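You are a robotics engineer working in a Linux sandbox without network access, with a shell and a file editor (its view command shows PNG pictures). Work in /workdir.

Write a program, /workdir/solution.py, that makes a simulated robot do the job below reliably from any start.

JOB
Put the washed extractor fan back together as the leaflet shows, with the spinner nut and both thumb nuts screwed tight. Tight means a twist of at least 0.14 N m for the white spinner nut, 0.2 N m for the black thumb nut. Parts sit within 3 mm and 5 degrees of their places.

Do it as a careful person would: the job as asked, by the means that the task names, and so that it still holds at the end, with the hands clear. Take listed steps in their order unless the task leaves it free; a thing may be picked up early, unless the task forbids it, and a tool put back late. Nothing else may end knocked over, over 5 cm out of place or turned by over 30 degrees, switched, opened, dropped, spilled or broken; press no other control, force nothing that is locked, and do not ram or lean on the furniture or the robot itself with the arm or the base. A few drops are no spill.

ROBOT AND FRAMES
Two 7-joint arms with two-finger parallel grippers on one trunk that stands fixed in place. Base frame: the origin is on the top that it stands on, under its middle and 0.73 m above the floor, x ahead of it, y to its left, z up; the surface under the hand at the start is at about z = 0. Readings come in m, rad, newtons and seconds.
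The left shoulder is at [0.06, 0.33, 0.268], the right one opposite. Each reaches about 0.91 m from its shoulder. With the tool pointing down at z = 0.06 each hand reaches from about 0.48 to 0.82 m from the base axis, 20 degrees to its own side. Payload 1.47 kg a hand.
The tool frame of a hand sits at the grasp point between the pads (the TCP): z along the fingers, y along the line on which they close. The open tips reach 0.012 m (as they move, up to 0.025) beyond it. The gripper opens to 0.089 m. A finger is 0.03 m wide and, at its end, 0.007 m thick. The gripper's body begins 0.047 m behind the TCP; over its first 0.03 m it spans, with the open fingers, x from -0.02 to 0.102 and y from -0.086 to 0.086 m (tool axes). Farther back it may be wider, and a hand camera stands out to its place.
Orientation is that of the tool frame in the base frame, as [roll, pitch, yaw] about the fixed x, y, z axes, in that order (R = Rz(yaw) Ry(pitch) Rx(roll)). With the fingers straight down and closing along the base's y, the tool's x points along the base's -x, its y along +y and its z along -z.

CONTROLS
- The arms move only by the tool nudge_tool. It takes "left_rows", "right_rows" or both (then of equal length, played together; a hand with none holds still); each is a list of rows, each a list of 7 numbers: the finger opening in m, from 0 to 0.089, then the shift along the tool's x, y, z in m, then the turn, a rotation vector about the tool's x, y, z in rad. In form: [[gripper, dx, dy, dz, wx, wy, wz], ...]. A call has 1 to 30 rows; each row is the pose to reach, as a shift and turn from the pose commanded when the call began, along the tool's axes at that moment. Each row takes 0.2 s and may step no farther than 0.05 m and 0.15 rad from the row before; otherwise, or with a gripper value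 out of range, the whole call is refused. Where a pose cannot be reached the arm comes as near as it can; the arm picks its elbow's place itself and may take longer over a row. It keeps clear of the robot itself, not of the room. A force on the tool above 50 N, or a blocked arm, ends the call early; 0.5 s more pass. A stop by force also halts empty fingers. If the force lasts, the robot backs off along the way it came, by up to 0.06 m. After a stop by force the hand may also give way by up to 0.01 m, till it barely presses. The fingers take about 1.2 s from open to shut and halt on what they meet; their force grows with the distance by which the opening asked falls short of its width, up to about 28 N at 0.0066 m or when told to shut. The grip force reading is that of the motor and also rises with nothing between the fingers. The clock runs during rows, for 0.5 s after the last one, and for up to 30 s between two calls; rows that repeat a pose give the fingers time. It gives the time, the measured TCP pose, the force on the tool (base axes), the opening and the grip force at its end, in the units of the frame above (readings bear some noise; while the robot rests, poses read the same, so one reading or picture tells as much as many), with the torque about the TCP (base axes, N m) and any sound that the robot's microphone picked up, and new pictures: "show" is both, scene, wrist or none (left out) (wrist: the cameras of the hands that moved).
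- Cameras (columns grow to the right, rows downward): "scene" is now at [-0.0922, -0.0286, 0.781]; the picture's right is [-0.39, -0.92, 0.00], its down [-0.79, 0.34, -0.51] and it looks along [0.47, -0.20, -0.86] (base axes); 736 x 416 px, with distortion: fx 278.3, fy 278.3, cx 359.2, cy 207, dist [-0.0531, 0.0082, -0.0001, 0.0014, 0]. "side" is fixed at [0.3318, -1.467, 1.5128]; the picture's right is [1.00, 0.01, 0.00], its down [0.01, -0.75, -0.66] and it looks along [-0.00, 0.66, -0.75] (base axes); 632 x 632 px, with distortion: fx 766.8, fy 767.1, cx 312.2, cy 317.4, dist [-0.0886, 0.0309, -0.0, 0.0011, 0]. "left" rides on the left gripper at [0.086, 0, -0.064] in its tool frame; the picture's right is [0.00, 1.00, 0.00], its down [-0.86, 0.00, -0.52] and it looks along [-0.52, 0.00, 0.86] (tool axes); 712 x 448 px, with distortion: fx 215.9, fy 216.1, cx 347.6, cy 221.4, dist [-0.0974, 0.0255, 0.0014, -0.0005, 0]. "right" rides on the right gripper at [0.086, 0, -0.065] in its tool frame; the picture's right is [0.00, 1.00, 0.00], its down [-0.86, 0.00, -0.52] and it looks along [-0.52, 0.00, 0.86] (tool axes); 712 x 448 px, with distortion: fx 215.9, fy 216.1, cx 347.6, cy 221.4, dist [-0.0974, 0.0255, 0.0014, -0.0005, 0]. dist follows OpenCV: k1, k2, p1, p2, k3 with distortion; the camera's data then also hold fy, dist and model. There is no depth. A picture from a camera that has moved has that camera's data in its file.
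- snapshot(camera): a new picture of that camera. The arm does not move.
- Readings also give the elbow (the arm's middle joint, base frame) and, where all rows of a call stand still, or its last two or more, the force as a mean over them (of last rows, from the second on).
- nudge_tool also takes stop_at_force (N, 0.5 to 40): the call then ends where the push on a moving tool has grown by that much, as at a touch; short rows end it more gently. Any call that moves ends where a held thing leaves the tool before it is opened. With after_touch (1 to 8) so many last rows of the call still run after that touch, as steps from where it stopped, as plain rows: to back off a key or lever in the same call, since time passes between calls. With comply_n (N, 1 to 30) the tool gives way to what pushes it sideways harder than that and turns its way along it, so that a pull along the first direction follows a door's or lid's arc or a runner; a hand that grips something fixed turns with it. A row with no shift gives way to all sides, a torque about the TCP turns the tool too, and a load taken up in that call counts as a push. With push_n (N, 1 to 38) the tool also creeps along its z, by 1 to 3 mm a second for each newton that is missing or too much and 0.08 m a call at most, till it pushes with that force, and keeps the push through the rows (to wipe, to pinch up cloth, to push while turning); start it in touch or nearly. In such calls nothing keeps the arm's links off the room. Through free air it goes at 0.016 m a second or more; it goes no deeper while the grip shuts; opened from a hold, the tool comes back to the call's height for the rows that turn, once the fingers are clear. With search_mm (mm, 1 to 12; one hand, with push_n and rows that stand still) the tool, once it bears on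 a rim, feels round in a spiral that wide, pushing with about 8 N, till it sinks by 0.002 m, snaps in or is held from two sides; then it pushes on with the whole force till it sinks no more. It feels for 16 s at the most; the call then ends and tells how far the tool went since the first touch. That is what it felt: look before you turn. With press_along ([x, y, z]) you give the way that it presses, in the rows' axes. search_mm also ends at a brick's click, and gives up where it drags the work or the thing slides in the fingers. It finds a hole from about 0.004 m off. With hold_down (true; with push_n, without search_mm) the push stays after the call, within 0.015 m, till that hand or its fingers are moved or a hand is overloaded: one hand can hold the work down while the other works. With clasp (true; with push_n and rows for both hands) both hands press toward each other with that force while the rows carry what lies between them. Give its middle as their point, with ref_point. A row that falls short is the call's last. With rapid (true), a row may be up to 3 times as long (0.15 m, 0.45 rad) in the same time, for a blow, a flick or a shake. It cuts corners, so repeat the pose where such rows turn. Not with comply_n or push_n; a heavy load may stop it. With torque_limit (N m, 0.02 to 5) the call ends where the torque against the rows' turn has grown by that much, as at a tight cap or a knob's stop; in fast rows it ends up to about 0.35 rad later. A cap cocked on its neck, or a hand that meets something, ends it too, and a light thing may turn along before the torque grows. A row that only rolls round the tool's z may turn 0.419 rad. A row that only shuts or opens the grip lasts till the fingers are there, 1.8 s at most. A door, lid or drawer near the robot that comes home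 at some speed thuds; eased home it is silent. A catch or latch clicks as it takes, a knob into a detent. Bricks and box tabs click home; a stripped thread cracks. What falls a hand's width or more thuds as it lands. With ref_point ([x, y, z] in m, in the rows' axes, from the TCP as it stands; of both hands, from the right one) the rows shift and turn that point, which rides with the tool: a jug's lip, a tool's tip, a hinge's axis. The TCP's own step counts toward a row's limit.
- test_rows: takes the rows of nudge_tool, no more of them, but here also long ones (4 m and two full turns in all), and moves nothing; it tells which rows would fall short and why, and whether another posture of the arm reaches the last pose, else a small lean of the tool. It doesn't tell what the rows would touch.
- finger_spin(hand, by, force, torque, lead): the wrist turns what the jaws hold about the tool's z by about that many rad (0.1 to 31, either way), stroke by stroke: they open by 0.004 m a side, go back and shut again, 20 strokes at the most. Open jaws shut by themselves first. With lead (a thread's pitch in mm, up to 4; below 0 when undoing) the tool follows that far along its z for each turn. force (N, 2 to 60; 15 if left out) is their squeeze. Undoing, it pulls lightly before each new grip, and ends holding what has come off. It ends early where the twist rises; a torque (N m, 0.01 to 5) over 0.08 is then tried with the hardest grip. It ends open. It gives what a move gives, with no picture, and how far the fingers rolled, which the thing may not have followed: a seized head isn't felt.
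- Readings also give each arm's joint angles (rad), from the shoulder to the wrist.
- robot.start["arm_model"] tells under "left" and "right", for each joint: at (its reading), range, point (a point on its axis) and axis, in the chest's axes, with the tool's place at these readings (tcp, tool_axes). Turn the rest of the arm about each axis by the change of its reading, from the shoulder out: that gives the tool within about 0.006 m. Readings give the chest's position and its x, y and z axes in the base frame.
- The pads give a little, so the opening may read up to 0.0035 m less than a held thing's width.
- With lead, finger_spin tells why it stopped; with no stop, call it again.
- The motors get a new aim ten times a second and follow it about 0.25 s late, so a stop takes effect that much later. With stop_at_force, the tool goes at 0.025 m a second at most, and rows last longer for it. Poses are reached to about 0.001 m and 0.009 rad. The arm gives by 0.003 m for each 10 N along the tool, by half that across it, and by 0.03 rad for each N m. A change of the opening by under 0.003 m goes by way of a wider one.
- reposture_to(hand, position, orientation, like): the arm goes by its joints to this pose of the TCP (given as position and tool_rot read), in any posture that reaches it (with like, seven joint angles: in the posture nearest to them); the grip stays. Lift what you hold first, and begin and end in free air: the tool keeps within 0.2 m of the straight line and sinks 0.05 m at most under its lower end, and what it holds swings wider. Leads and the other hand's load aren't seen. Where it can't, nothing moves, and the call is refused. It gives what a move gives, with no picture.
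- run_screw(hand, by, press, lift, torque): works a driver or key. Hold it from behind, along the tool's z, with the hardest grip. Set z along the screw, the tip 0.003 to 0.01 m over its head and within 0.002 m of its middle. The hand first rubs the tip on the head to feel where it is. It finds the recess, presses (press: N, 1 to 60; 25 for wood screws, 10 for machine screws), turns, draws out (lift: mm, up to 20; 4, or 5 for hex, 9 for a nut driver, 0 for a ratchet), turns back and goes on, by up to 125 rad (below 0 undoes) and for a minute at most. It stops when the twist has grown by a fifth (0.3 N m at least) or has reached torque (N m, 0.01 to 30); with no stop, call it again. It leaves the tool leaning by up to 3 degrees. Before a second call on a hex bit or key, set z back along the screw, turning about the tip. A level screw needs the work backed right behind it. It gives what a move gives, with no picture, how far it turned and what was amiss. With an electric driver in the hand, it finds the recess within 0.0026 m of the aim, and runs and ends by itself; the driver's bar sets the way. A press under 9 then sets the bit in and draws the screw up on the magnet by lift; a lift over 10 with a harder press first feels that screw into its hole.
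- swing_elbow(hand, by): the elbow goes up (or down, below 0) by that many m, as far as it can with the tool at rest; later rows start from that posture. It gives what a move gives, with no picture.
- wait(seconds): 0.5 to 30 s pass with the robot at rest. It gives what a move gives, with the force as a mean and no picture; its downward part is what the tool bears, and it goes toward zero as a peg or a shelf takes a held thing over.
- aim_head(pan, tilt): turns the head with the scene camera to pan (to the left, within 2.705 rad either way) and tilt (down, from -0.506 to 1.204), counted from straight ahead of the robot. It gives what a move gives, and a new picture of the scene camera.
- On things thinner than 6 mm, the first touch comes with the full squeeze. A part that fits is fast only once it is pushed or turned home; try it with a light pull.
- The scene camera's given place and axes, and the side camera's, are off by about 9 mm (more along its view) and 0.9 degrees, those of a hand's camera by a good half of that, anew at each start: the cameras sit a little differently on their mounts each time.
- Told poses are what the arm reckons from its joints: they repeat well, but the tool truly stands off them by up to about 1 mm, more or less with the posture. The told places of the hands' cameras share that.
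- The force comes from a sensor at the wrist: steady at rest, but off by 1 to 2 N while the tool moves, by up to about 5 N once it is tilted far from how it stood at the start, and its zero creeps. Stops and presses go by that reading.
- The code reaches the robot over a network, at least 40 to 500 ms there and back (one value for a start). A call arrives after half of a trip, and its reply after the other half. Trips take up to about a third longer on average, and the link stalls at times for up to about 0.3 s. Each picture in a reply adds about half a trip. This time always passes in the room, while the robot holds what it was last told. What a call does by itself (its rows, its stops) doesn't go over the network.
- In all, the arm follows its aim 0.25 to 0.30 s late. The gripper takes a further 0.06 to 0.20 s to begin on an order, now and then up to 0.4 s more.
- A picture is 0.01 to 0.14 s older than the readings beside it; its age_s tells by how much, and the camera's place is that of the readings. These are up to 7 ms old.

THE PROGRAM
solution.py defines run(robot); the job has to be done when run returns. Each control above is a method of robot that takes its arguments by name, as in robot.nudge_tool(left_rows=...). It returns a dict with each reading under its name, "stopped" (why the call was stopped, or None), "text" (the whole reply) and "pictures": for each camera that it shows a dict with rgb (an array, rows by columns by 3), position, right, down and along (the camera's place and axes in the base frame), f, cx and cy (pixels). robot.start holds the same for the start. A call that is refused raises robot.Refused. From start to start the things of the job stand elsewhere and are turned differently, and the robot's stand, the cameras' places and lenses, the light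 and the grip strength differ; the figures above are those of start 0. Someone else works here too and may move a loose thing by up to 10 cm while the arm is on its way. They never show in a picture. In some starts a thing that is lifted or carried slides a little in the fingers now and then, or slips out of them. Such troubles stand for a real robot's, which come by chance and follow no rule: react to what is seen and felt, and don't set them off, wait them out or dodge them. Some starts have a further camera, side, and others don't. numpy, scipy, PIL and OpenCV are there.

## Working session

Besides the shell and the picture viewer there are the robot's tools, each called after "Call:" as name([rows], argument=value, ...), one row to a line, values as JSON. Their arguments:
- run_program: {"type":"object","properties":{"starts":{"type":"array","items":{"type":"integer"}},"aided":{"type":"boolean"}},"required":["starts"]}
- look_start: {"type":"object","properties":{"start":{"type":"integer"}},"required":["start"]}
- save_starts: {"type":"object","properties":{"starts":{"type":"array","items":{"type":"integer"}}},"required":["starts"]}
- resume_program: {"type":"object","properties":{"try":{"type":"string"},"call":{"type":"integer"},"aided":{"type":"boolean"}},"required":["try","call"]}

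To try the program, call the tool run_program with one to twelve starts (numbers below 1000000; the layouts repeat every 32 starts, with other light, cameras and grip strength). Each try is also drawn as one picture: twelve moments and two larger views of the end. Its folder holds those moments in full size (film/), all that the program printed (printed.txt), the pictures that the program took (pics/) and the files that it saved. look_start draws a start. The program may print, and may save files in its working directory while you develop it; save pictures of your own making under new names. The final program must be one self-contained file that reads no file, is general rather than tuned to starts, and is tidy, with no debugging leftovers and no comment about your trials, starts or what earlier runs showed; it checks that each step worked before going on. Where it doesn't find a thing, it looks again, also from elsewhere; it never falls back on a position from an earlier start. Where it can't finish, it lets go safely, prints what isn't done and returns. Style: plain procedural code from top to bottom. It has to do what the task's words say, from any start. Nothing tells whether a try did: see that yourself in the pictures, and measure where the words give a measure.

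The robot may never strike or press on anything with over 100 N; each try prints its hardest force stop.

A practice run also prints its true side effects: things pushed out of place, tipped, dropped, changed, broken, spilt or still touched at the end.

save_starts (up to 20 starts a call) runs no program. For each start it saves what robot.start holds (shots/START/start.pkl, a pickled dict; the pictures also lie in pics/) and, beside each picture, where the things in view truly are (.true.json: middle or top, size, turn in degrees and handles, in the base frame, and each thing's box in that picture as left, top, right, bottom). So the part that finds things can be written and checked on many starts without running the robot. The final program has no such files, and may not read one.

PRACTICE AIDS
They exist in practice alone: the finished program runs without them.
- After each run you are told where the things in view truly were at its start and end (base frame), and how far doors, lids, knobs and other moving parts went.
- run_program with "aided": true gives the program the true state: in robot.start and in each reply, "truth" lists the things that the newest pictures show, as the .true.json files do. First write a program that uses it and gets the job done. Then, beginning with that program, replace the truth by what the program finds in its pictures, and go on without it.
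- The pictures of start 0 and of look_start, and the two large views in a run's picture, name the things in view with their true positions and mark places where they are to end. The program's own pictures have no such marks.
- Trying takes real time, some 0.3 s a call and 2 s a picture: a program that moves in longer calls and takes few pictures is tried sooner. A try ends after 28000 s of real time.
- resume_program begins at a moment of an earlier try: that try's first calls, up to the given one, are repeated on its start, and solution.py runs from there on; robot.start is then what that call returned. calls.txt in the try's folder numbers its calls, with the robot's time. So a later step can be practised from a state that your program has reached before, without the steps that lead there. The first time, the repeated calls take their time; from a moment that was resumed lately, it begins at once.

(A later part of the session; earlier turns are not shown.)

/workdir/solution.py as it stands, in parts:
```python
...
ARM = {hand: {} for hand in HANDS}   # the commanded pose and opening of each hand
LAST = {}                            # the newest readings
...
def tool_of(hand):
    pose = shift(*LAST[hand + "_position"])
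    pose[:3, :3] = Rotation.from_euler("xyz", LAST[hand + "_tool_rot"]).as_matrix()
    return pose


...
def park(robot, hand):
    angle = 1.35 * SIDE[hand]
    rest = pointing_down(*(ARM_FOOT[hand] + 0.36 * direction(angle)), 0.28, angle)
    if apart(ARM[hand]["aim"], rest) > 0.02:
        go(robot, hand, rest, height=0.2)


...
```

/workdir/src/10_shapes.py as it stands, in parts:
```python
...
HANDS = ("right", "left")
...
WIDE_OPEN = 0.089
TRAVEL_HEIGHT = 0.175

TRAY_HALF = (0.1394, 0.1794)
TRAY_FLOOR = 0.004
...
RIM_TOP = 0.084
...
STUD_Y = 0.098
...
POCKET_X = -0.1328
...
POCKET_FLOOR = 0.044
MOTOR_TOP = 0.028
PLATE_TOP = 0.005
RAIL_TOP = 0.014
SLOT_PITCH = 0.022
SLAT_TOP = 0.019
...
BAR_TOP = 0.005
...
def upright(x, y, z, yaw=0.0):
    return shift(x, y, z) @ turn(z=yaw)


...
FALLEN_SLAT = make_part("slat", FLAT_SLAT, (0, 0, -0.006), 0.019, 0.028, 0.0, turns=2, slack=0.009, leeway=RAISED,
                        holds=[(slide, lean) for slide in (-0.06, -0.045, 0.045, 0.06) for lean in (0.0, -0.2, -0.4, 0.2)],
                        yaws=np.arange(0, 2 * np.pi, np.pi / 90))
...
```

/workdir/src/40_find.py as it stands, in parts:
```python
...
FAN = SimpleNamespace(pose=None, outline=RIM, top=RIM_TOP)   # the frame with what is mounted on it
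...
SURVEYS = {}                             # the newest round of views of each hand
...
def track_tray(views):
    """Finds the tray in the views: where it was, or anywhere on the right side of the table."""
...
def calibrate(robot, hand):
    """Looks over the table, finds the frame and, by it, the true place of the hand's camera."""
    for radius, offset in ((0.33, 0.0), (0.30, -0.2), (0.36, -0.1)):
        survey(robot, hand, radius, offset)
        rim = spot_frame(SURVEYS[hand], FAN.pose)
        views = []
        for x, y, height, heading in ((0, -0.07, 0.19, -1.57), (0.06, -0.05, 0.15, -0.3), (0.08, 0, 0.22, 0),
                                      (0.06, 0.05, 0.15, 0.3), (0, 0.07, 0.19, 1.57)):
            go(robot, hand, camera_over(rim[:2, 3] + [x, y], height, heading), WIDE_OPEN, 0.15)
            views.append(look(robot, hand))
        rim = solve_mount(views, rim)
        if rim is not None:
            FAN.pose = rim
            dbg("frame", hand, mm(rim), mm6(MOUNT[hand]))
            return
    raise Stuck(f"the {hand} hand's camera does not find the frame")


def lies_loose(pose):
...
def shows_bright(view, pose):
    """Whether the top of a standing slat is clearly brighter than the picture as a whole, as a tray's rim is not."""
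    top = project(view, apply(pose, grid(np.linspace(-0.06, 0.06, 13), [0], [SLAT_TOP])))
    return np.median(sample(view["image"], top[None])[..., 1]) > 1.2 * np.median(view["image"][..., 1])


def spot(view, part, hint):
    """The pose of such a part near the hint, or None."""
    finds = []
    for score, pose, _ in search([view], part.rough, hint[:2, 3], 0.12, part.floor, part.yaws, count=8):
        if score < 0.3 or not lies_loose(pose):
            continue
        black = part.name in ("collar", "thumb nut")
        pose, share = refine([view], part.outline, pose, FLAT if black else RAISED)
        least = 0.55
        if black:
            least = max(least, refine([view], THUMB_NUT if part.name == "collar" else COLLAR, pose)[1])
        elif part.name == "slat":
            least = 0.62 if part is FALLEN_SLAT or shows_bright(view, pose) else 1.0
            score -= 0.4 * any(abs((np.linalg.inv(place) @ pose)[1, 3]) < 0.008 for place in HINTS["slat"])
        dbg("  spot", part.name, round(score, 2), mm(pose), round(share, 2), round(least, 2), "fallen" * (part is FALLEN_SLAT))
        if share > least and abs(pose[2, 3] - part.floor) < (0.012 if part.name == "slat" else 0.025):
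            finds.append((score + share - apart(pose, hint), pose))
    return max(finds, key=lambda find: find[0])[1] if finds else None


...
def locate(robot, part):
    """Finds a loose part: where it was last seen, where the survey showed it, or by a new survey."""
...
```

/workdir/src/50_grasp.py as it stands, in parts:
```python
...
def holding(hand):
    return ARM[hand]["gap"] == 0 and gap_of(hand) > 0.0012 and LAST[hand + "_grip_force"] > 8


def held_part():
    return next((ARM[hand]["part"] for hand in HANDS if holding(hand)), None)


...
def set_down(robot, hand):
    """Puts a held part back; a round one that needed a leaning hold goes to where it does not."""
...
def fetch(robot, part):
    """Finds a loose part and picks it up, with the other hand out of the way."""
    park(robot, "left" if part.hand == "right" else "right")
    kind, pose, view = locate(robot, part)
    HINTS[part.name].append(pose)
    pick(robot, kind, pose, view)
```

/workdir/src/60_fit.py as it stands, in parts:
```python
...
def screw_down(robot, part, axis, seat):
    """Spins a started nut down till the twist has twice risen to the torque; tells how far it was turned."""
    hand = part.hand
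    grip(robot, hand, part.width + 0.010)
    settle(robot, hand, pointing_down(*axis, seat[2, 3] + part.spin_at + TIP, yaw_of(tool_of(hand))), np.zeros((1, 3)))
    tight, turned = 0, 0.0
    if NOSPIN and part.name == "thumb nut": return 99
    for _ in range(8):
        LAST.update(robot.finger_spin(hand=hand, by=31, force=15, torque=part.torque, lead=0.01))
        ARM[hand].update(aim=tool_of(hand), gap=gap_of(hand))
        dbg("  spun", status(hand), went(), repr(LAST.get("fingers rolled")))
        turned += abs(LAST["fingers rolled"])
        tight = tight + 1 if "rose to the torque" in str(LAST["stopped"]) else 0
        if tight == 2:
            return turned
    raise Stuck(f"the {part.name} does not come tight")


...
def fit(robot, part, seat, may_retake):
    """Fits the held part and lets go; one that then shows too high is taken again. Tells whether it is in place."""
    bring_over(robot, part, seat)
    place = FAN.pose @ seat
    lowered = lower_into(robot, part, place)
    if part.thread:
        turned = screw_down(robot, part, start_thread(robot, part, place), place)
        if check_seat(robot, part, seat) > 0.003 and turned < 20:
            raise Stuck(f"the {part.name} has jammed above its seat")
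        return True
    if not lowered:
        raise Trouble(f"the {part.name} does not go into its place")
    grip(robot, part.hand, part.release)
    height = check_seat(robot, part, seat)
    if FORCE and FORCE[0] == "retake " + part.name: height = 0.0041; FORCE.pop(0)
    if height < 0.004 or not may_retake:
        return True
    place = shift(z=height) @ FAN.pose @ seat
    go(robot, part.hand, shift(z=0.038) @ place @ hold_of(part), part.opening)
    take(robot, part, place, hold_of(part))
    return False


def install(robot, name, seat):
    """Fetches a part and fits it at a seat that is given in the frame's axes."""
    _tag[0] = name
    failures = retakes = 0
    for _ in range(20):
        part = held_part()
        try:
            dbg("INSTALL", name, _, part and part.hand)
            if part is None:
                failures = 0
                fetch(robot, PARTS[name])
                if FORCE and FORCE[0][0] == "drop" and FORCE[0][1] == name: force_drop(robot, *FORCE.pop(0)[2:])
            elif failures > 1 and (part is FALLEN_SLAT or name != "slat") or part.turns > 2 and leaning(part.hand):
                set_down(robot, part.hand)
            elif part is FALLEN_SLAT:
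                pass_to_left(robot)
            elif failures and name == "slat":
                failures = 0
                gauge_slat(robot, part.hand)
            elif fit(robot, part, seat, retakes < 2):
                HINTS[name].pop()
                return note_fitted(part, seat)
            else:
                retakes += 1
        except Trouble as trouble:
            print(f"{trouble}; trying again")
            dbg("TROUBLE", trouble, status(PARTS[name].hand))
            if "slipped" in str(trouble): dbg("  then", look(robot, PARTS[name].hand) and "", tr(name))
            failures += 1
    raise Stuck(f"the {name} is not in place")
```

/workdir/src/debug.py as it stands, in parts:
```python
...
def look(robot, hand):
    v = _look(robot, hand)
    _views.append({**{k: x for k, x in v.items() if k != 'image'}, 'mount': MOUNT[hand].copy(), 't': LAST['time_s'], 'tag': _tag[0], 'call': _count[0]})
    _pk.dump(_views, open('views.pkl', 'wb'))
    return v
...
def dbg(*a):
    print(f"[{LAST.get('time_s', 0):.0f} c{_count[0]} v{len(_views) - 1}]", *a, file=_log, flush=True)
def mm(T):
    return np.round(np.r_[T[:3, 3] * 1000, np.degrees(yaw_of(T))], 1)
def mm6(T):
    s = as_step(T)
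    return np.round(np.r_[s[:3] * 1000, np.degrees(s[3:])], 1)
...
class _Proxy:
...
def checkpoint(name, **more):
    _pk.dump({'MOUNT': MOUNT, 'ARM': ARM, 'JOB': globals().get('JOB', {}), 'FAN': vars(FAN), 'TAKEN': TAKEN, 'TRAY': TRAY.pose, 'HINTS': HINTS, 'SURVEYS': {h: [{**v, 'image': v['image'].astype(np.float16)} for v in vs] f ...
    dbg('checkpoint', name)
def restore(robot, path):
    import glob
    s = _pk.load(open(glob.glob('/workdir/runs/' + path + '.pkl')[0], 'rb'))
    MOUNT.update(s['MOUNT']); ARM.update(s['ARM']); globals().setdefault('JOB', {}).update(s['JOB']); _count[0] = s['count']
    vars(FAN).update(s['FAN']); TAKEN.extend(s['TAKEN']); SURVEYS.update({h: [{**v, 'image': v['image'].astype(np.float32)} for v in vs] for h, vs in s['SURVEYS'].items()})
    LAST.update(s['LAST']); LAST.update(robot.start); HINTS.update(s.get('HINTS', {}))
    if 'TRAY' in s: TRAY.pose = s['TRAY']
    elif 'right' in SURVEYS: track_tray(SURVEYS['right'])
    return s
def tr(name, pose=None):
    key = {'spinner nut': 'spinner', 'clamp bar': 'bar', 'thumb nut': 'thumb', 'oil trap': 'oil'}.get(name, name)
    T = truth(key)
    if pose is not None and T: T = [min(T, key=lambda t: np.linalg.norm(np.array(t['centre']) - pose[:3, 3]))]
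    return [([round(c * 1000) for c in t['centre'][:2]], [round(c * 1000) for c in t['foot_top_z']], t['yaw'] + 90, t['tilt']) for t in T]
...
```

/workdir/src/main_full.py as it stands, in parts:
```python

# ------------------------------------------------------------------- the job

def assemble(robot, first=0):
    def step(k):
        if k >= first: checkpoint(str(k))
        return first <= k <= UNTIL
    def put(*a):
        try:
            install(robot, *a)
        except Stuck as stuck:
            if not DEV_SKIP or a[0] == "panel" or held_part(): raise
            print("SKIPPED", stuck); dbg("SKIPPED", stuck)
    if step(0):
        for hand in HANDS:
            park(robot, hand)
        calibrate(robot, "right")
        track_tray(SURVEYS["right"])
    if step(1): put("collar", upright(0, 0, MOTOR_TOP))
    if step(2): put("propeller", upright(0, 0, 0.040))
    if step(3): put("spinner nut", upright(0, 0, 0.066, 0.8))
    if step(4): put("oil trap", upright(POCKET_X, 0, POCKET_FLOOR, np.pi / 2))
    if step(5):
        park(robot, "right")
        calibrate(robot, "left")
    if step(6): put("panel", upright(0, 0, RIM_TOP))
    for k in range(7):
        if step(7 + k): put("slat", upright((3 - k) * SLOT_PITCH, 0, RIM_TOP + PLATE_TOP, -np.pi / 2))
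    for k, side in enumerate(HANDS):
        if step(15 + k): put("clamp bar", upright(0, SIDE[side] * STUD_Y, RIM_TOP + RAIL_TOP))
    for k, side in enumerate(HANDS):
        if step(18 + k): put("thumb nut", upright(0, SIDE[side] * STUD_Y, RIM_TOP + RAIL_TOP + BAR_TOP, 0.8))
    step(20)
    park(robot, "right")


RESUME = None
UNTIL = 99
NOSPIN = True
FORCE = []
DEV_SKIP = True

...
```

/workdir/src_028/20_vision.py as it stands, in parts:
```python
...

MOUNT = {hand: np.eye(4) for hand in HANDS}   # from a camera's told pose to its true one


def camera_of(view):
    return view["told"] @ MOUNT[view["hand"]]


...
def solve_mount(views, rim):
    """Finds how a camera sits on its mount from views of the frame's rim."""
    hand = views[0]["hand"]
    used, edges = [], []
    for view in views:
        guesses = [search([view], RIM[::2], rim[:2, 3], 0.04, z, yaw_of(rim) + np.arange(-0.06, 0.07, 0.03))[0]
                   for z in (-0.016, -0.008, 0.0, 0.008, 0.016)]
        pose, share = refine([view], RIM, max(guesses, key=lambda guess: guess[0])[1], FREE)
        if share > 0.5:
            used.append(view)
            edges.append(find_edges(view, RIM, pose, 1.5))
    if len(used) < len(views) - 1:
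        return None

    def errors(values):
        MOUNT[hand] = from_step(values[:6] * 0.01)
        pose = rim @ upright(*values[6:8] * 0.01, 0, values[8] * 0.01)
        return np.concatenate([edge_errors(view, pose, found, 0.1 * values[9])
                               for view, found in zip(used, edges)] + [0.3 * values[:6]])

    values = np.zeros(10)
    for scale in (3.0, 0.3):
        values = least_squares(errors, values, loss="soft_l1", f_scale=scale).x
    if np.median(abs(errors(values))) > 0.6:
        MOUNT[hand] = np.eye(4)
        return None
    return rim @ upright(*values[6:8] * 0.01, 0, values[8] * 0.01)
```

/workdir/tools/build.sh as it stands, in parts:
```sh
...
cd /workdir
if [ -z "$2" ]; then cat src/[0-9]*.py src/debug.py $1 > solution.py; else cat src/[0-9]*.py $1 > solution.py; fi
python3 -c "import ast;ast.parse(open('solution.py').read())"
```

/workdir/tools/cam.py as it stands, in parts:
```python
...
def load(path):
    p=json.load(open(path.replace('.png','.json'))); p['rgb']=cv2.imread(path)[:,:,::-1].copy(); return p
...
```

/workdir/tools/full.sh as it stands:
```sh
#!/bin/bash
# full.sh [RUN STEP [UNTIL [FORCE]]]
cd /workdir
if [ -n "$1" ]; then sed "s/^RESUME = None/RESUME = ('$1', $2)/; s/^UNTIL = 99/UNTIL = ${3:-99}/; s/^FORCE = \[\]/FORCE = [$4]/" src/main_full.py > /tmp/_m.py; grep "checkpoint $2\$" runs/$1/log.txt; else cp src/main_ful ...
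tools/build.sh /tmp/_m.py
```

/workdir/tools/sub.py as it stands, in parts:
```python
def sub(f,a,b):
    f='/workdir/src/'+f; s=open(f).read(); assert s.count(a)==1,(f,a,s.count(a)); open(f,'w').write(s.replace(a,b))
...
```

```bash
cd /workdir && cut -c1-220 runs/032_start33/log.txt | head -90; cat tools/off.py; cat tools/show.py
```

```text
[642 c271 v-1]   tray [ 357.9 -261.6    0.    -0.1] 0.96
[642 c271 v-1] checkpoint 13
[642 c271 v-1] INSTALL slat 0 None
[642 c271 v-1] likely slat [(np.float64(1.18), [383.6, -340.7])]
[654 c273 v-1]   repostured [0.072, -0.51, 0.019, 2.452, 0.01, 1.197, 1.686]
[655 c275 v0]   tray [ 354.3 -260.9    0.    -0.4] 0.92
[655 c275 v0]   spot slat 0.74 [ 380.  -340.7    2.8   89.6] 1.0 0.62 
[655 c275 v0]   spot slat 0.61 [ 379.9 -356.7    6.4   89.6] 0.89 0.62 
[655 c275 v0]   spot slat 0.6 [ 380.1 -327.2    6.    89.6] 0.94 0.62 
[655 c275 v0]   spot slat 0.55 [ 379.8 -372.7    6.9   89.7] 0.82 0.62 
[655 c275 v0]   spot slat 0.55 [ 380.2 -308.7    4.3   89.6] 0.78 0.62 
[655 c275 v0]   spot slat 0.54 [ 306.5 -451.2  -63.9   -0.3] 0.94 1.0 
[655 c275 v0]   spot slat 0.52 [ 328.3 -453.2  -72.4   -0.4] 0.91 1.0 
[655 c275 v0]   spot slat 0.52 [ 380.3 -437.2    0.8   -0.2] 0.67 1.0 
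[655 c276 v0]   choice 0.09 [ 380.  -340.7    2.8  -90.4] [  0.    0.  -27.5   0.    0.    0. ] 0 of 34
[658 c278 v1]   hover [ 379.9 -340.6    3.4  -90.4] 1.0 truth [([381, -340], [4, 23], 0.0, 0)]
[664 c283 v1]   shut [ 379.8 -340.8   31.5  -90.4] F[0.6 0.7 0.3] M[-0.1   0.08  0.03] gap 4.0 grip 23.0 stop None
[665 c284 v1]   load 0.2
[674 c291 v2] FORCED DROP  [([332, -340], [4, 15], 0.0, 113)]
[674 c291 v2] INSTALL slat 1 None
[676 c293 v3]   tray [ 354.3 -261.     0.    -0.5] 0.89
[676 c293 v3]   spot slat 0.52 [ 326.7 -452.9  -72.    -0.4] 0.93 1.0 
[676 c293 v3]   spot slat 0.52 [ 308.3 -452.2  -69.4   -0.4] 0.93 1.0 
[676 c293 v3]   spot slat 0.51 [ 339.9 -453.   -71.6   -0.5] 0.91 1.0 
[676 c293 v3]   spot slat 0.5 [ 363.1 -454.8  -79.4   -0.5] 0.93 1.0 
[676 c293 v3]   spot slat 0.49 [ 327.7 -437.3    0.    -0.4] 0.74 1.0 
[676 c293 v3]   spot slat 0.49 [ 424.7 -453.8  -72.2   -0.5] 0.93 1.0 
[676 c293 v3]   spot slat 0.44 [ 239.6 -458.6 -101.5   -0.5] 0.83 1.0 
[676 c293 v3]   spot slat 0.41 [ 420.6 -449.8  -54.    -0.5] 0.94 1.0 
[676 c293 v3] likely slat []
[684 c295 v4]   tray [ 354.3 -260.9    0.    -0.5] 0.85
[684 c295 v4]   spot slat 0.76 [ 330.3 -340.4    7.2   89.5] 0.44 0.62 fallen
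[684 c295 v4]   spot slat 0.63 [ 322.8 -361.   -32.6  -90.5] 0.71 0.62 fallen
[684 c295 v4]   spot slat 0.58 [ 324.3 -305.8  -27.4  -90.4] 0.67 0.62 fallen
[684 c295 v4]   spot slat 0.5 [ 323.9 -304.6  -29.4  -90.4] 0.69 0.62 fallen
[684 c295 v4]   spot slat 0.5 [ 324.  -373.7  -26.7  -90.4] 0.6 0.62 fallen
[684 c295 v4]   spot slat 0.45 [ 323.9 -290.6  -29.9  -90.5] 0.6 0.62 fallen
[684 c295 v4]   spot slat 0.42 [ 324.1 -386.7  -25.5  -90.5] 0.6 0.62 fallen
[684 c295 v4]   spot slat 0.4 [ 324.4 -274.7  -28.   -90.4] 0.52 0.62 fallen
[706 c313 v13]   tray [ 354.5 -261.1    0.    -0.5] 0.84
[706 c313 v13]   spot slat 0.53 [ 394.5 -436.1    8.9   -0.6] 0.57 1.0 
[706 c313 v13]   spot slat 0.52 [ 314.3 -455.3  -82.2   -0.5] 0.94 1.0 
[706 c313 v13]   spot slat 0.52 [ 345.2 -454.9  -79.3   -0.4] 0.93 1.0 
[706 c313 v13]   spot slat 0.51 [ 293.1 -455.3  -82.8   -0.5] 0.94 1.0 
[706 c313 v13]   spot slat 0.49 [ 389.8 -456.9  -86.6   -0.5] 0.93 1.0 
[706 c313 v13]   spot slat 0.47 [ 276.8 -454.2  -78.4   -0.5] 0.85 1.0 
[706 c313 v13]   spot slat 0.43 [ 417.6 -451.4  -60.7   -0.6] 0.94 1.0 
[706 c313 v13]   spot slat 0.41 [ 340.  -340.3    5.1   89.6] 0.56 0.62 
[706 c313 v13] likely slat [(np.float64(0.76), [338.8, -340.3]), (np.float64(0.73), [338.2, -354.2])]
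[715 c315 v14]   tray [ 354.1 -261.     0.    -0.6] 0.93
[715 c315 v14]   spot slat 0.52 [ 311.8 -454.   -75.7   -0.4] 0.94 1.0 
[715 c315 v14]   spot slat 0.51 [ 351.1 -457.2  -88.8   -0.5] 0.91 1.0 
[715 c315 v14]   spot slat 0.1 [ 378.3 -458.2  -92.4   -0.5] 0.89 1.0 
[715 c315 v14]   spot slat 0.5 [ 306.3 -447.7  -47.5   -0.4] 0.94 1.0 
[715 c315 v14]   spot slat 0.48 [ 457.1 -459.1  -93.    -0.5] 0.86 1.0 
[715 c315 v14]   spot slat 0.44 [ 306.8 -437.6   -2.1   -0.2] 0.74 1.0 
[715 c315 v14]   spot slat 0.43 [ 438.1 -455.   -75.4   -0.5] 0.85 1.0 
[715 c315 v14]   spot slat 0.41 [ 252.4 -457.9  -95.7   -0.6] 0.91 1.0 
[717 c317 v15]   tray [ 354.  -261.     0.    -0.5] 0.9
[717 c317 v15]   spot slat 0.48 [ 297.1 -449.2  -71.7   -0.5] 0.93 1.0 
[717 c317 v15]   spot slat 0.45 [ 345.6 -437.4    2.3   -0.4] 0.81 1.0 
[717 c317 v15]   spot slat 0.45 [ 272.5 -450.3  -80.1   -0.5] 0.94 1.0 
[717 c317 v15]   spot slat 0.44 [ 436.4 -448.2  -59.2   -0.4] 0.9 1.0 
[717 c317 v15]   spot slat 0.43 [ 364.4 -448.   -61.    -0.5] 0.94 1.0 
[717 c317 v15]   spot slat 0.03 [ 384.3 -446.6  -52.1   -0.5] 0.94 1.0 
[717 c317 v15]   spot slat 0.42 [ 426.  -447.7  -56.4   -0.5] 0.93 1.0 
[717 c317 v15]   spot slat 0.41 [ 337.7 -340.7    5.2   89.6] 0.56 0.62 
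[719 c319 v16]   tray [ 354.6 -260.9    0.    -0.5] 0.95
[719 c319 v16]   spot slat 0.77 [ 330.4 -340.6    7.3   89.6] 0.54 0.62 fallen
[719 c319 v16]   spot slat 0.6 [ 322.9 -361.3  -33.8  -90.5] 0.73 0.62 fallen
[719 c319 v16]   spot slat 0.59 [ 324.6 -309.5  -27.3   89.6] 0.71 0.62 fallen
[719 c319 v16]   spot slat 0.51 [ 324.1 -308.7  -29.6  -90.4] 0.67 0.62 fallen
[719 c319 v16]   spot slat 0.47 [ 323.8 -374.   -28.8  -90.5] 0.62 0.62 fallen
[719 c319 v16]   spot slat 0.46 [ 324.3 -292.6  -29.2  -90.4] 0.62 0.62 fallen
[719 c319 v16]   spot slat 0.42 [ 323.7 -388.6  -28.4   89.5] 0.6 0.62 fallen
[719 c319 v16]   spot slat 0.38 [ 324.1 -276.6  -30.8   89.6] 0.56 0.62 fallen
[719 c319 v16] likely slat [(np.float64(1.25), [331.5, -340.4]), (np.float64(0.99), [331.8, -327.5]), (np.float64(0.99), [331.4, -352.5]), (np.float64(0.86), [331.3, -366.1])]
[750 c321 v17]   tray [ 354.1 -261.     0.    -0.5] 0.9
[750 c321 v17]   spot slat 0.8 [ 331.1 -340.8    7.9   89.5] 0.96 0.62 fallen
[750 c321 v17]   spot slat 0.63 [ 331.  -353.     3.8  -90.6] 0.77 0.62 fallen
[750 c321 v17]   spot slat 0.61 [ 331.4 -322.5   -4.5   89.4] 0.77 0.62 fallen
[750 c321 v17]   spot slat 0.51 [ 331.5 -308.4   -5.8  -90.5] 0.62 0.62 fallen
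[750 c321 v17]   spot slat 0.5 [ 330.9 -372.3   -5.    89.4] 0.63 0.62 fallen
[750 c321 v17]   spot slat 0.47 [ 331.6 -292.3   -6.8  -90.5] 0.56 0.62 fallen
[750 c321 v17]   spot slat 0.43 [ 330.7 -388.3   -5.   -90.7] 0.65 0.62 fallen
[750 c321 v17]   spot slat 0.42 [ 331.8 -276.4   -7.6  -90.5] 0.5 0.62 fallen
[750 c322 v17]   choice 0.85 [ 331.1 -340.8    7.9   89.5] [ -45.    -0.   -18.5   -0.     0.  -180. ] 0 of 25
[754 c324 v18]   hover [ 330.8 -340.6    6.8   89.4] 0.81 truth [([332, -340], [4, 15], 0.0, 113)]
[759 c327 v18]   shut [ 330.7 -386.4   29.5  -90.5] F[ 0.  -0.8  3.2] M[-0.04  0.15 -0.02] gap 18.9 grip 24.6 stop None
[760 c328 v18]   load 0.3
import glob,json,pickle,numpy as np,cv2,sys,os
np.set_printoptions(suppress=True,linewidth=200)
exec(''.join(open(f).read() for f in sorted(glob.glob('/workdir/src/[0-9]*.py'))))
def dbg(*a): print(*a)
def mm6(T): return np.round(as_step(T)*[1000,1000,1000,57.3,57.3,57.3],1)
def mm(T): return np.round(np.r_[T[:3,3]*1000,np.degrees(yaw_of(T))],1)
def load_run(d):
    d=sorted(glob.glob(f'/workdir/runs/{d}*'))[0]
    V=pickle.load(open(d+'/views.pkl','rb'))
    fs=[f for f in sorted(glob.glob(d+'/pics/*.json'),key=lambda f:int(os.path.basename(f).split('_')[0])) if ('left' in f or 'right' in f) and 'true' not in f]
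    J=[(f,json.load(open(f))) for f in fs]
    k=0
    for v in V:
        while not(v['hand'] in os.path.basename(J[k][0]) and np.allclose(J[k][1]['position'],v['told'][:3,3],atol=2e-5)): k+=1
        v['file']=J[k][0].replace('.json','.png'); k+=1
        v['rgb']=cv2.imread(v['file'])[:,:,::-1].copy()
        v['image']=cv2.GaussianBlur(v['rgb'].astype(np.float32),(0,0),0.6)
        MOUNT[v['hand']]=v['mount']
    return V
def true_things(start):
    th={}
    for f in glob.glob(f'/workdir/shots/{start%32}/pics/*.true.json'):
        for t in json.load(open(f))['things']: th[(t['name'],tuple(t['centre']))]=t
    return list(th.values())
def save(name,rgb): cv2.imwrite(name,np.ascontiguousarray(np.clip(rgb,0,255).astype(np.uint8)[:,:,::-1]))
def tile(ims,cols):
    H=max(i.shape[0] for i in ims);W=max(i.shape[1] for i in ims)
    ims=[cv2.copyMakeBorder(np.clip(i,0,255).astype(np.uint8),0,H-i.shape[0],0,W-i.shape[1],0) for i in ims]
    while len(ims)%cols: ims.append(ims[0]*0)
    return np.vstack([np.hstack(ims[i:i+cols]) for i in range(0,len(ims),cols)])
def draw(v,outline=None,pose=None,sc=1.0,text=None,im=None):
    if im is None: im=cv2.resize(v['rgb'],None,fx=sc,fy=sc,interpolation=cv2.INTER_CUBIC if sc>=1 else cv2.INTER_AREA)
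    if outline is not None:
        P=apply(pose,outline[:,:3]); uv=(project(v,P)+.5)*sc-.5; ok=in_sight(v,P)
        for (a,b),o in zip(uv,ok):
            if abs(a)<5000 and abs(b)<5000: cv2.circle(im,(int(round(a)),int(round(b))),0 if sc<2 else 1,(255,0,0) if o else (0,0,255),-1)
    if text is not None: cv2.putText(im,str(text),(3,14),0,0.5,(255,255,0),1)
    return im
FORCE=[]
def tr(*a): return ""
def tri(obs):
    "obs: [(view,(u,v))]"
    r=least_squares(lambda p: np.concatenate([project(v,p)-np.array(uv) for v,uv in obs]),np.r_[camera_of(obs[0][0])[:2,3],0.0])
    return np.round(r.x*1000,1),np.round(abs(r.fun).max(),1)
def onz(v,uv,z):
    r=least_squares(lambda p: project(v,np.r_[p,z])-np.array(uv),camera_of(v)[:2,3]); return np.round(r.x*1000,1)
import sys
exec(open('/workdir/tools/off.py').read())
run=sys.argv[1]; V=load_run(run)
idx=eval(sys.argv[2]) if len(sys.argv)>2 and sys.argv[2]!='-' else range(len(V))
sc=float(sys.argv[3]) if len(sys.argv)>3 else 1.0
cols=int(sys.argv[4]) if len(sys.argv)>4 else 2
crop=eval(sys.argv[5]) if len(sys.argv)>5 else None
ims=[]
for i in idx:
    v=dict(V[i])
    if crop: v['rgb']=v['rgb'][crop[1]:crop[3],crop[0]:crop[2]]
    ims.append(draw(v,sc=sc,text=f"{i} {v['tag']}"))
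save('/workdir/v/a.png',tile(ims,cols))
```

```bash
cd /workdir && cat tools/sub.py && python3 - <<'EOF'
exec(open('/workdir/tools/sub.py').read())
sub('src/40_find.py', '''            least = 0.62 if part is FALLEN_SLAT or shows_bright(view, pose) else 1.0
''', '''            least = 0.62 if part is FALLEN_SLAT or shows_bright(view, pose) else 1.0
            least -= 0.22 * (part is FALLEN_SLAT and score > 0.7)   # it may lie aslant on the rack
''')
sub('src/20_vision.py', '''MOUNT = {hand: np.eye(4) for hand in HANDS}   # from a camera's told pose to its true one
''', '''MOUNT = {}   # from the told pose of a hand's camera to its true one, once that is known
''')
sub('src/20_vision.py', '''view["told"] @ MOUNT[view["hand"]]''', '''view["told"] @ MOUNT.get(view["hand"], np.eye(4))''')
sub('src/20_vision.py', '''        MOUNT[hand] = np.eye(4)
        return None''', '''        del MOUNT[hand]
        return None''')
sub('src/40_find.py', '''            FAN.pose = rim
            dbg("frame", hand, mm(rim), mm6(MOUNT[hand]))
            return
''', '''            FAN.pose = rim
            dbg("frame", hand, mm(rim), mm6(MOUNT[hand]))
            if hand == "right":
                track_tray(SURVEYS[hand])
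            return
''')
sub('src/50_grasp.py', '''    kind, pose, view = locate(robot, part)
''', '''    if part.hand not in MOUNT:
        calibrate(robot, part.hand)
    kind, pose, view = locate(robot, part)
''')
sub('src/60_fit.py', '''    if height < 0.004 or not may_retake:
        return True
''', '''    if height < 0.004:
        return True
    if not may_retake:
        print(f"In doubt: the {part.name} felt home, but looks {height * 1000:.0f} mm high")
        return True
''')
sub('src/60_fit.py', '''"thumb nut": return 99''', '''"thumb nut": return 99   # DEV''')
sub('src/60_fit.py', '''height = 0.0041; FORCE.pop(0)''', '''height = 0.0041; FORCE.pop(0)   # DEV''')
sub('src/60_fit.py', '''_tag[0] = name''', '''_tag[0] = name   # DEV''')
sub('src/60_fit.py', '''*FORCE.pop(0)[2:])''', '''*FORCE.pop(0)[2:])   # DEV''')
sub('src/60_fit.py', '''and "", tr(name))''', '''and "", tr(name))   # DEV''')
sub('src/debug.py', "'mount': MOUNT[hand].copy()", "'mount': MOUNT.get(hand, np.eye(4)).copy()")
sub('src/debug.py', "MOUNT.update(s['MOUNT']);", "MOUNT.update({h: m for h, m in s['MOUNT'].items() if not np.array_equal(m, np.eye(4))});")
open('src/main_full.py','w').write('''

# ------------------------------------------------------------------- the job

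STEPS = (   # the parts in the order of the leaflet, each with its seat in the frame's axes
    [("collar", upright(0, 0, MOTOR_TOP)),
     ("propeller", upright(0, 0, COLLAR_TOP)),
     ("spinner nut", upright(0, 0, HUB_TOP, NUT_HEADING)),
     ("oil trap", upright(POCKET_X, 0, POCKET_FLOOR, np.pi / 2)),
     ("panel", upright(0, 0, RIM_TOP))]
    + [("slat", upright(slot * SLOT_PITCH, 0, RIM_TOP + PLATE_TOP, -np.pi / 2)) for slot in range(3, -4, -1)]
    + [("clamp bar", upright(0, y, RIM_TOP + RAIL_TOP)) for y in (-STUD_Y, STUD_Y)]
    + [("thumb nut", upright(0, y, RIM_TOP + RAIL_TOP + BAR_TOP, NUT_HEADING)) for y in (-STUD_Y, STUD_Y)])


def stand_down(robot, hand):
    """Puts back what a hand still holds and takes the hand out of the way."""
    try:
        if holding(hand):
            set_down(robot, hand)
        park(robot, hand)
    except (Trouble, robot.Refused) as trouble:
        print(f"The {hand} hand is not clear: {trouble}")


RESUME = None   # DEV
UNTIL = 99   # DEV
NOSPIN = False   # DEV
FORCE = []   # DEV
DEV_SKIP = True   # DEV
CK = [1, 2, 3, 4, 6, 7, 8, 9, 10, 11, 12, 13, 15, 16, 18, 19]   # DEV
def run(robot):
    robot = _Proxy(robot)   # DEV
    LAST.update(robot.start)
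    for hand in HANDS:
        ARM[hand].update(aim=tool_of(hand), gap=WIDE_OPEN)
    if RESUME: restore(robot, f'{RESUME[0]}/ck_{RESUME[1]}')   # DEV
    for done, (name, seat) in enumerate(STEPS):
        if RESUME and CK[done] < RESUME[1] or CK[done] > UNTIL: continue   # DEV
        checkpoint(str(CK[done]))   # DEV
        try:
            install(robot, name, seat)
        except (Stuck, robot.Refused) as reason:
            if DEV_SKIP and isinstance(reason, Stuck) and name != "panel" and not held_part(): print("SKIPPED", reason); dbg("SKIPPED", reason); continue   # DEV
            print(f"Stopped: {reason}. Not fitted: {', '.join(name for name, _ in STEPS[done:])}.")
            break
    else:
        print("The fan is put together and its three nuts are tight.")
    checkpoint("20")   # DEV
    for hand in sorted(HANDS, key=holding, reverse=True):
        stand_down(robot, hand)
''')
sub('src/10_shapes.py', '''MOTOR_TOP = 0.028
''', '''MOTOR_TOP = 0.028
COLLAR_TOP = 0.040
HUB_TOP = 0.066
''')
sub('src/10_shapes.py', '''TRAVEL_HEIGHT = 0.175
''', '''TRAVEL_HEIGHT = 0.175
NUT_HEADING = 0.8        # leaves the wrist room for a nut's first turn
''')
sub('tools/off.py', "MOUNT[v['hand']]=v['mount']", "MOUNT[v['hand']]=v['mount']")
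EOF
cat > tools/final.sh <<'EOF'
#!/bin/bash
# builds the tidy solution.py
cd /workdir
cat src/[0-9]*.py src/main_full.py | grep -v -E '^\s*dbg\(|# DEV$' > solution.py
python3 -c "import ast;ast.parse(open('solution.py').read())" && grep -n -E 'dbg|_tag|FORCE|NOSPIN|checkpoint|mm6?\(|\btr\(|status\(' solution.py; wc -l solution.py
EOF
chmod +x tools/final.sh; tools/final.sh; python3 -m pyflakes solution.py 2>&1 | head; awk 'length>120' solution.py | wc -l
grep -n "fingers rolled" runs/028_start3/calls_full.txt | head -3; grep -n "spun" runs/028_start3/log.txt | cut -c1-500 | head
```

```text
def sub(f,a,b):
    f='/workdir/src/'+f; s=open(f).read(); assert s.count(a)==1,(f,a,s.count(a)); open(f,'w').write(s.replace(a,b))
def setfn(f,name,new):
    import re
    f='/workdir/src/'+f; s=open(f).read(); i=s.index('def '+name+'('); m=re.search(r'\n\n\n(?=\S)',s[i:]); j=i+m.start() if m else len(s.rstrip('\n'))
    open(f,'w').write(s[:i]+new.strip('\n')+s[j:])
1140:    if NOSPIN and part.name == "thumb nut": return 99
1203:    if FORCE and FORCE[0] == "retake " + part.name: height = 0.0041; FORCE.pop(0)
1214:    _tag[0] = name
1222:                if FORCE and FORCE[0][0] == "drop" and FORCE[0][1] == name: force_drop(robot, *FORCE.pop(0)[2:])
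1237:            if "slipped" in str(trouble): dbg("  then", look(robot, PARTS[name].hand) and "", tr(name))
1246:        if k >= first: checkpoint(str(k))
1253:            print("SKIPPED", stuck); dbg("SKIPPED", stuck)
1279:NOSPIN = True
1280:FORCE = []
1293 solution.py
python3.13: No module named pyflakes
13
1526:fingers rolled: 17.628
1551:fingers rolled: 15.708
1576:fingers rolled: 2.304
65:[233 c96 v26]   spun [ 328.9 -199.8   91.8 -179. ] F[ 0.   0.  -0.1] M[0.02 0.   0.  ] gap 45.8 grip 0.0 stop None fingers rolled: 17.628 | strokes: 7
66:[300 c97 v26]   spun [ 328.4 -199.6   91.  -178.9] F[ 0.  -0.1 -0.1] M[ 0.03 -0.01  0.  ] gap 45.8 grip 0.0 stop None fingers rolled: 15.708 | strokes: 6
67:[325 c98 v26]   spun [ 329.4 -199.6   91.6  -85.5] F[ 0.1 -0.2 -0.1] M[0.04 0.02 0.  ] gap 46.9 grip 0.2 stop the twist at the wrist rose to the torque asked for fingers rolled: 2.304 | strokes: 3 | stopped: the twist at the wrist rose to the torque asked for
68:[338 c99 v26]   spun [ 329.4 -199.3   91.7  -94. ] F[ 0.  -0.2  0. ] M[ 0.03 -0.01  0.  ] gap 47.3 grip 0.0 stop the twist at the wrist rose to the torque asked for fingers rolled: 0.017 | strokes: 2 | stopped: the twist at the wrist rose to the torque asked forTraceback (most recent call last):
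  File "<stdin>", line 2, in <module>
  File "<string>", line 2, in sub
FileNotFoundError: [Errno 2] No such file or directory: '/workdir/src/src/40_find.py'
```

```bash
cd /workdir && python3 - <<'EOF'
import pickle
s=pickle.load(open('runs/028_start3/ck_4.pkl','rb'))
print({k:(v if not isinstance(v,(list,dict)) and len(str(v))<60 else type(v).__name__) for k,v in s['LAST'].items()})
exec(open('/workdir/tools/sub.py').read())
sub('40_find.py', '''            least = 0.62 if part is FALLEN_SLAT or shows_bright(view, pose) else 1.0
''', '''            least = 0.62 if part is FALLEN_SLAT or shows_bright(view, pose) else 1.0
            least -= 0.22 * (part is FALLEN_SLAT and score > 0.7)   # it may lie aslant on the rack
''')
sub('20_vision.py', '''MOUNT = {hand: np.eye(4) for hand in HANDS}   # from a camera's told pose to its true one
''', '''MOUNT = {}   # from the told pose of a hand's camera to its true one, once that is known
''')
sub('20_vision.py', '''view["told"] @ MOUNT[view["hand"]]''', '''view["told"] @ MOUNT.get(view["hand"], np.eye(4))''')
sub('20_vision.py', '''        MOUNT[hand] = np.eye(4)
        return None''', '''        del MOUNT[hand]
        return None''')
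sub('40_find.py', '''            FAN.pose = rim
            dbg("frame", hand, mm(rim), mm6(MOUNT[hand]))
            return
''', '''            FAN.pose = rim
            dbg("frame", hand, mm(rim), mm6(MOUNT[hand]))
            if hand == "right":
                track_tray(SURVEYS[hand])
            return
''')
sub('50_grasp.py', '''    kind, pose, view = locate(robot, part)
''', '''    if part.hand not in MOUNT:
        calibrate(robot, part.hand)
    kind, pose, view = locate(robot, part)
''')
sub('60_fit.py', '''    if height < 0.004 or not may_retake:
        return True
''', '''    if height < 0.004:
        return True
    if not may_retake:
        print(f"In doubt: the {part.name} felt home, but looks {height * 1000:.0f} mm high")
        return True
''')
sub('60_fit.py', '''"thumb nut": return 99''', '''"thumb nut": return 99   # DEV''')
sub('60_fit.py', '''height = 0.0041; FORCE.pop(0)''', '''height = 0.0041; FORCE.pop(0)   # DEV''')
sub('60_fit.py', '''_tag[0] = name''', '''_tag[0] = name   # DEV''')
sub('60_fit.py', '''*FORCE.pop(0)[2:])''', '''*FORCE.pop(0)[2:])   # DEV''')
sub('60_fit.py', '''and "", tr(name))''', '''and "", tr(name))   # DEV''')
sub('debug.py', "'mount': MOUNT[hand].copy()", "'mount': MOUNT.get(hand, np.eye(4)).copy()")
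sub('debug.py', "MOUNT.update(s['MOUNT']);", "MOUNT.update({h: m for h, m in s['MOUNT'].items() if not np.array_equal(m, np.eye(4))});")
open('src/main_full.py','w').write('''

# ------------------------------------------------------------------- the job

STEPS = (   # the parts in the order of the leaflet, each with its seat in the frame's axes
    [("collar", upright(0, 0, MOTOR_TOP)),
     ("propeller", upright(0, 0, COLLAR_TOP)),
     ("spinner nut", upright(0, 0, HUB_TOP, NUT_HEADING)),
     ("oil trap", upright(POCKET_X, 0, POCKET_FLOOR, np.pi / 2)),
     ("panel", upright(0, 0, RIM_TOP))]
    + [("slat", upright(slot * SLOT_PITCH, 0, RIM_TOP + PLATE_TOP, -np.pi / 2)) for slot in range(3, -4, -1)]
    + [("clamp bar", upright(0, y, RIM_TOP + RAIL_TOP)) for y in (-STUD_Y, STUD_Y)]
    + [("thumb nut", upright(0, y, RIM_TOP + RAIL_TOP + BAR_TOP, NUT_HEADING)) for y in (-STUD_Y, STUD_Y)])


def stand_down(robot, hand):
    """Puts back what a hand still holds and takes the hand out of the way."""
    try:
        if holding(hand):
            set_down(robot, hand)
        park(robot, hand)
    except (Trouble, robot.Refused) as trouble:
        print(f"The {hand} hand is not clear: {trouble}")


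RESUME = None   # DEV
UNTIL = 99   # DEV
NOSPIN = False   # DEV
FORCE = []   # DEV
DEV_SKIP = True   # DEV
CK = [1, 2, 3, 4, 6, 7, 8, 9, 10, 11, 12, 13, 15, 16, 18, 19]   # DEV
def run(robot):
    robot = _Proxy(robot)   # DEV
    LAST.update(robot.start)
    for hand in HANDS:
        ARM[hand].update(aim=tool_of(hand), gap=WIDE_OPEN)
    if RESUME: restore(robot, f'{RESUME[0]}/ck_{RESUME[1]}')   # DEV
    for done, (name, seat) in enumerate(STEPS):
        if RESUME and CK[done] < RESUME[1] or CK[done] > UNTIL: continue   # DEV
        checkpoint(str(CK[done]))   # DEV
        try:
            install(robot, name, seat)
        except (Stuck, robot.Refused) as reason:
            if DEV_SKIP and isinstance(reason, Stuck) and name != "panel" and not held_part(): print("SKIPPED", reason); dbg("SKIPPED", reason); continue   # DEV
            print(f"Stopped: {reason}. Not fitted: {', '.join(name for name, _ in STEPS[done:])}.")
            break
    else:
        print("The fan is put together and its three nuts are tight.")
    checkpoint("20")   # DEV
    for hand in sorted(HANDS, key=holding, reverse=True):
        stand_down(robot, hand)
''')
sub('10_shapes.py', '''MOTOR_TOP = 0.028
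''', '''MOTOR_TOP = 0.028
COLLAR_TOP = 0.040
HUB_TOP = 0.066
''')
sub('10_shapes.py', '''TRAVEL_HEIGHT = 0.175
''', '''TRAVEL_HEIGHT = 0.175
NUT_HEADING = 0.8        # leaves the wrist room for a nut's first turn
''')
EOF
tools/final.sh; awk 'length>120' solution.py | wc -l; grep -n "^RESUME\|^UNTIL\|^FORCE" tools/full.sh src/main_full.py
```

```text
{'stopped': None, 'text': 'str', 'time_s': 339.1, 'left_position': 'list', 'left_tool_rot': 'list', 'left_ft_force': 'list', 'left_moment': 'list', 'left_finger_gap': 0.0889, 'left_grip_force': 0.0, 'left_joint angles': 'list', 'left_elbow': 'list', 'right_position': 'list', 'right_tool_rot': 'list', 'right_ft_force': 'list', 'right_moment': 'list', 'right_finger_gap': 0.0473, 'right_grip_force': 0.0, 'right_joint angles': 'list', 'right_elbow': 'list', 'chest position': 'list', 'chest axes': 'list', 'head pan, tilt': 'list', 'truth': 'list', 'arm_model': 'dict', "right joints allow a turn about the tool's z of": 'list', "left joints allow a turn about the tool's z of": 'list', 'left_mean force': 'list', 'right_mean force': 'list', 'stopped in row 4 (right hand)': 'str', 'stopped in row 3 (right hand)': 'str', 'stopped in row 7 (right hand)': 'str', 'stopped in row 6 (right hand)': 'str', 'the right tool went since the first touch': 'list', 'stopped in row 1 (right hand)': 'str', 'fingers rolled': 0.017, 'strokes': 2}
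1284 solution.py
13
src/main_full.py:26:RESUME = None   # DEV
src/main_full.py:27:UNTIL = 99   # DEV
src/main_full.py:29:FORCE = []   # DEV
```

```bash
cd /workdir && python3 - <<'EOF'
exec(open('/workdir/tools/sub.py').read())
sub('50_grasp.py', '''    park(robot, "left" if part.hand == "right" else "right")
''', '''    for hand in HANDS:
        if hand != part.hand or hand not in MOUNT:
            park(robot, hand)
''')
EOF
tools/full.sh
```

```text
(no output)
```

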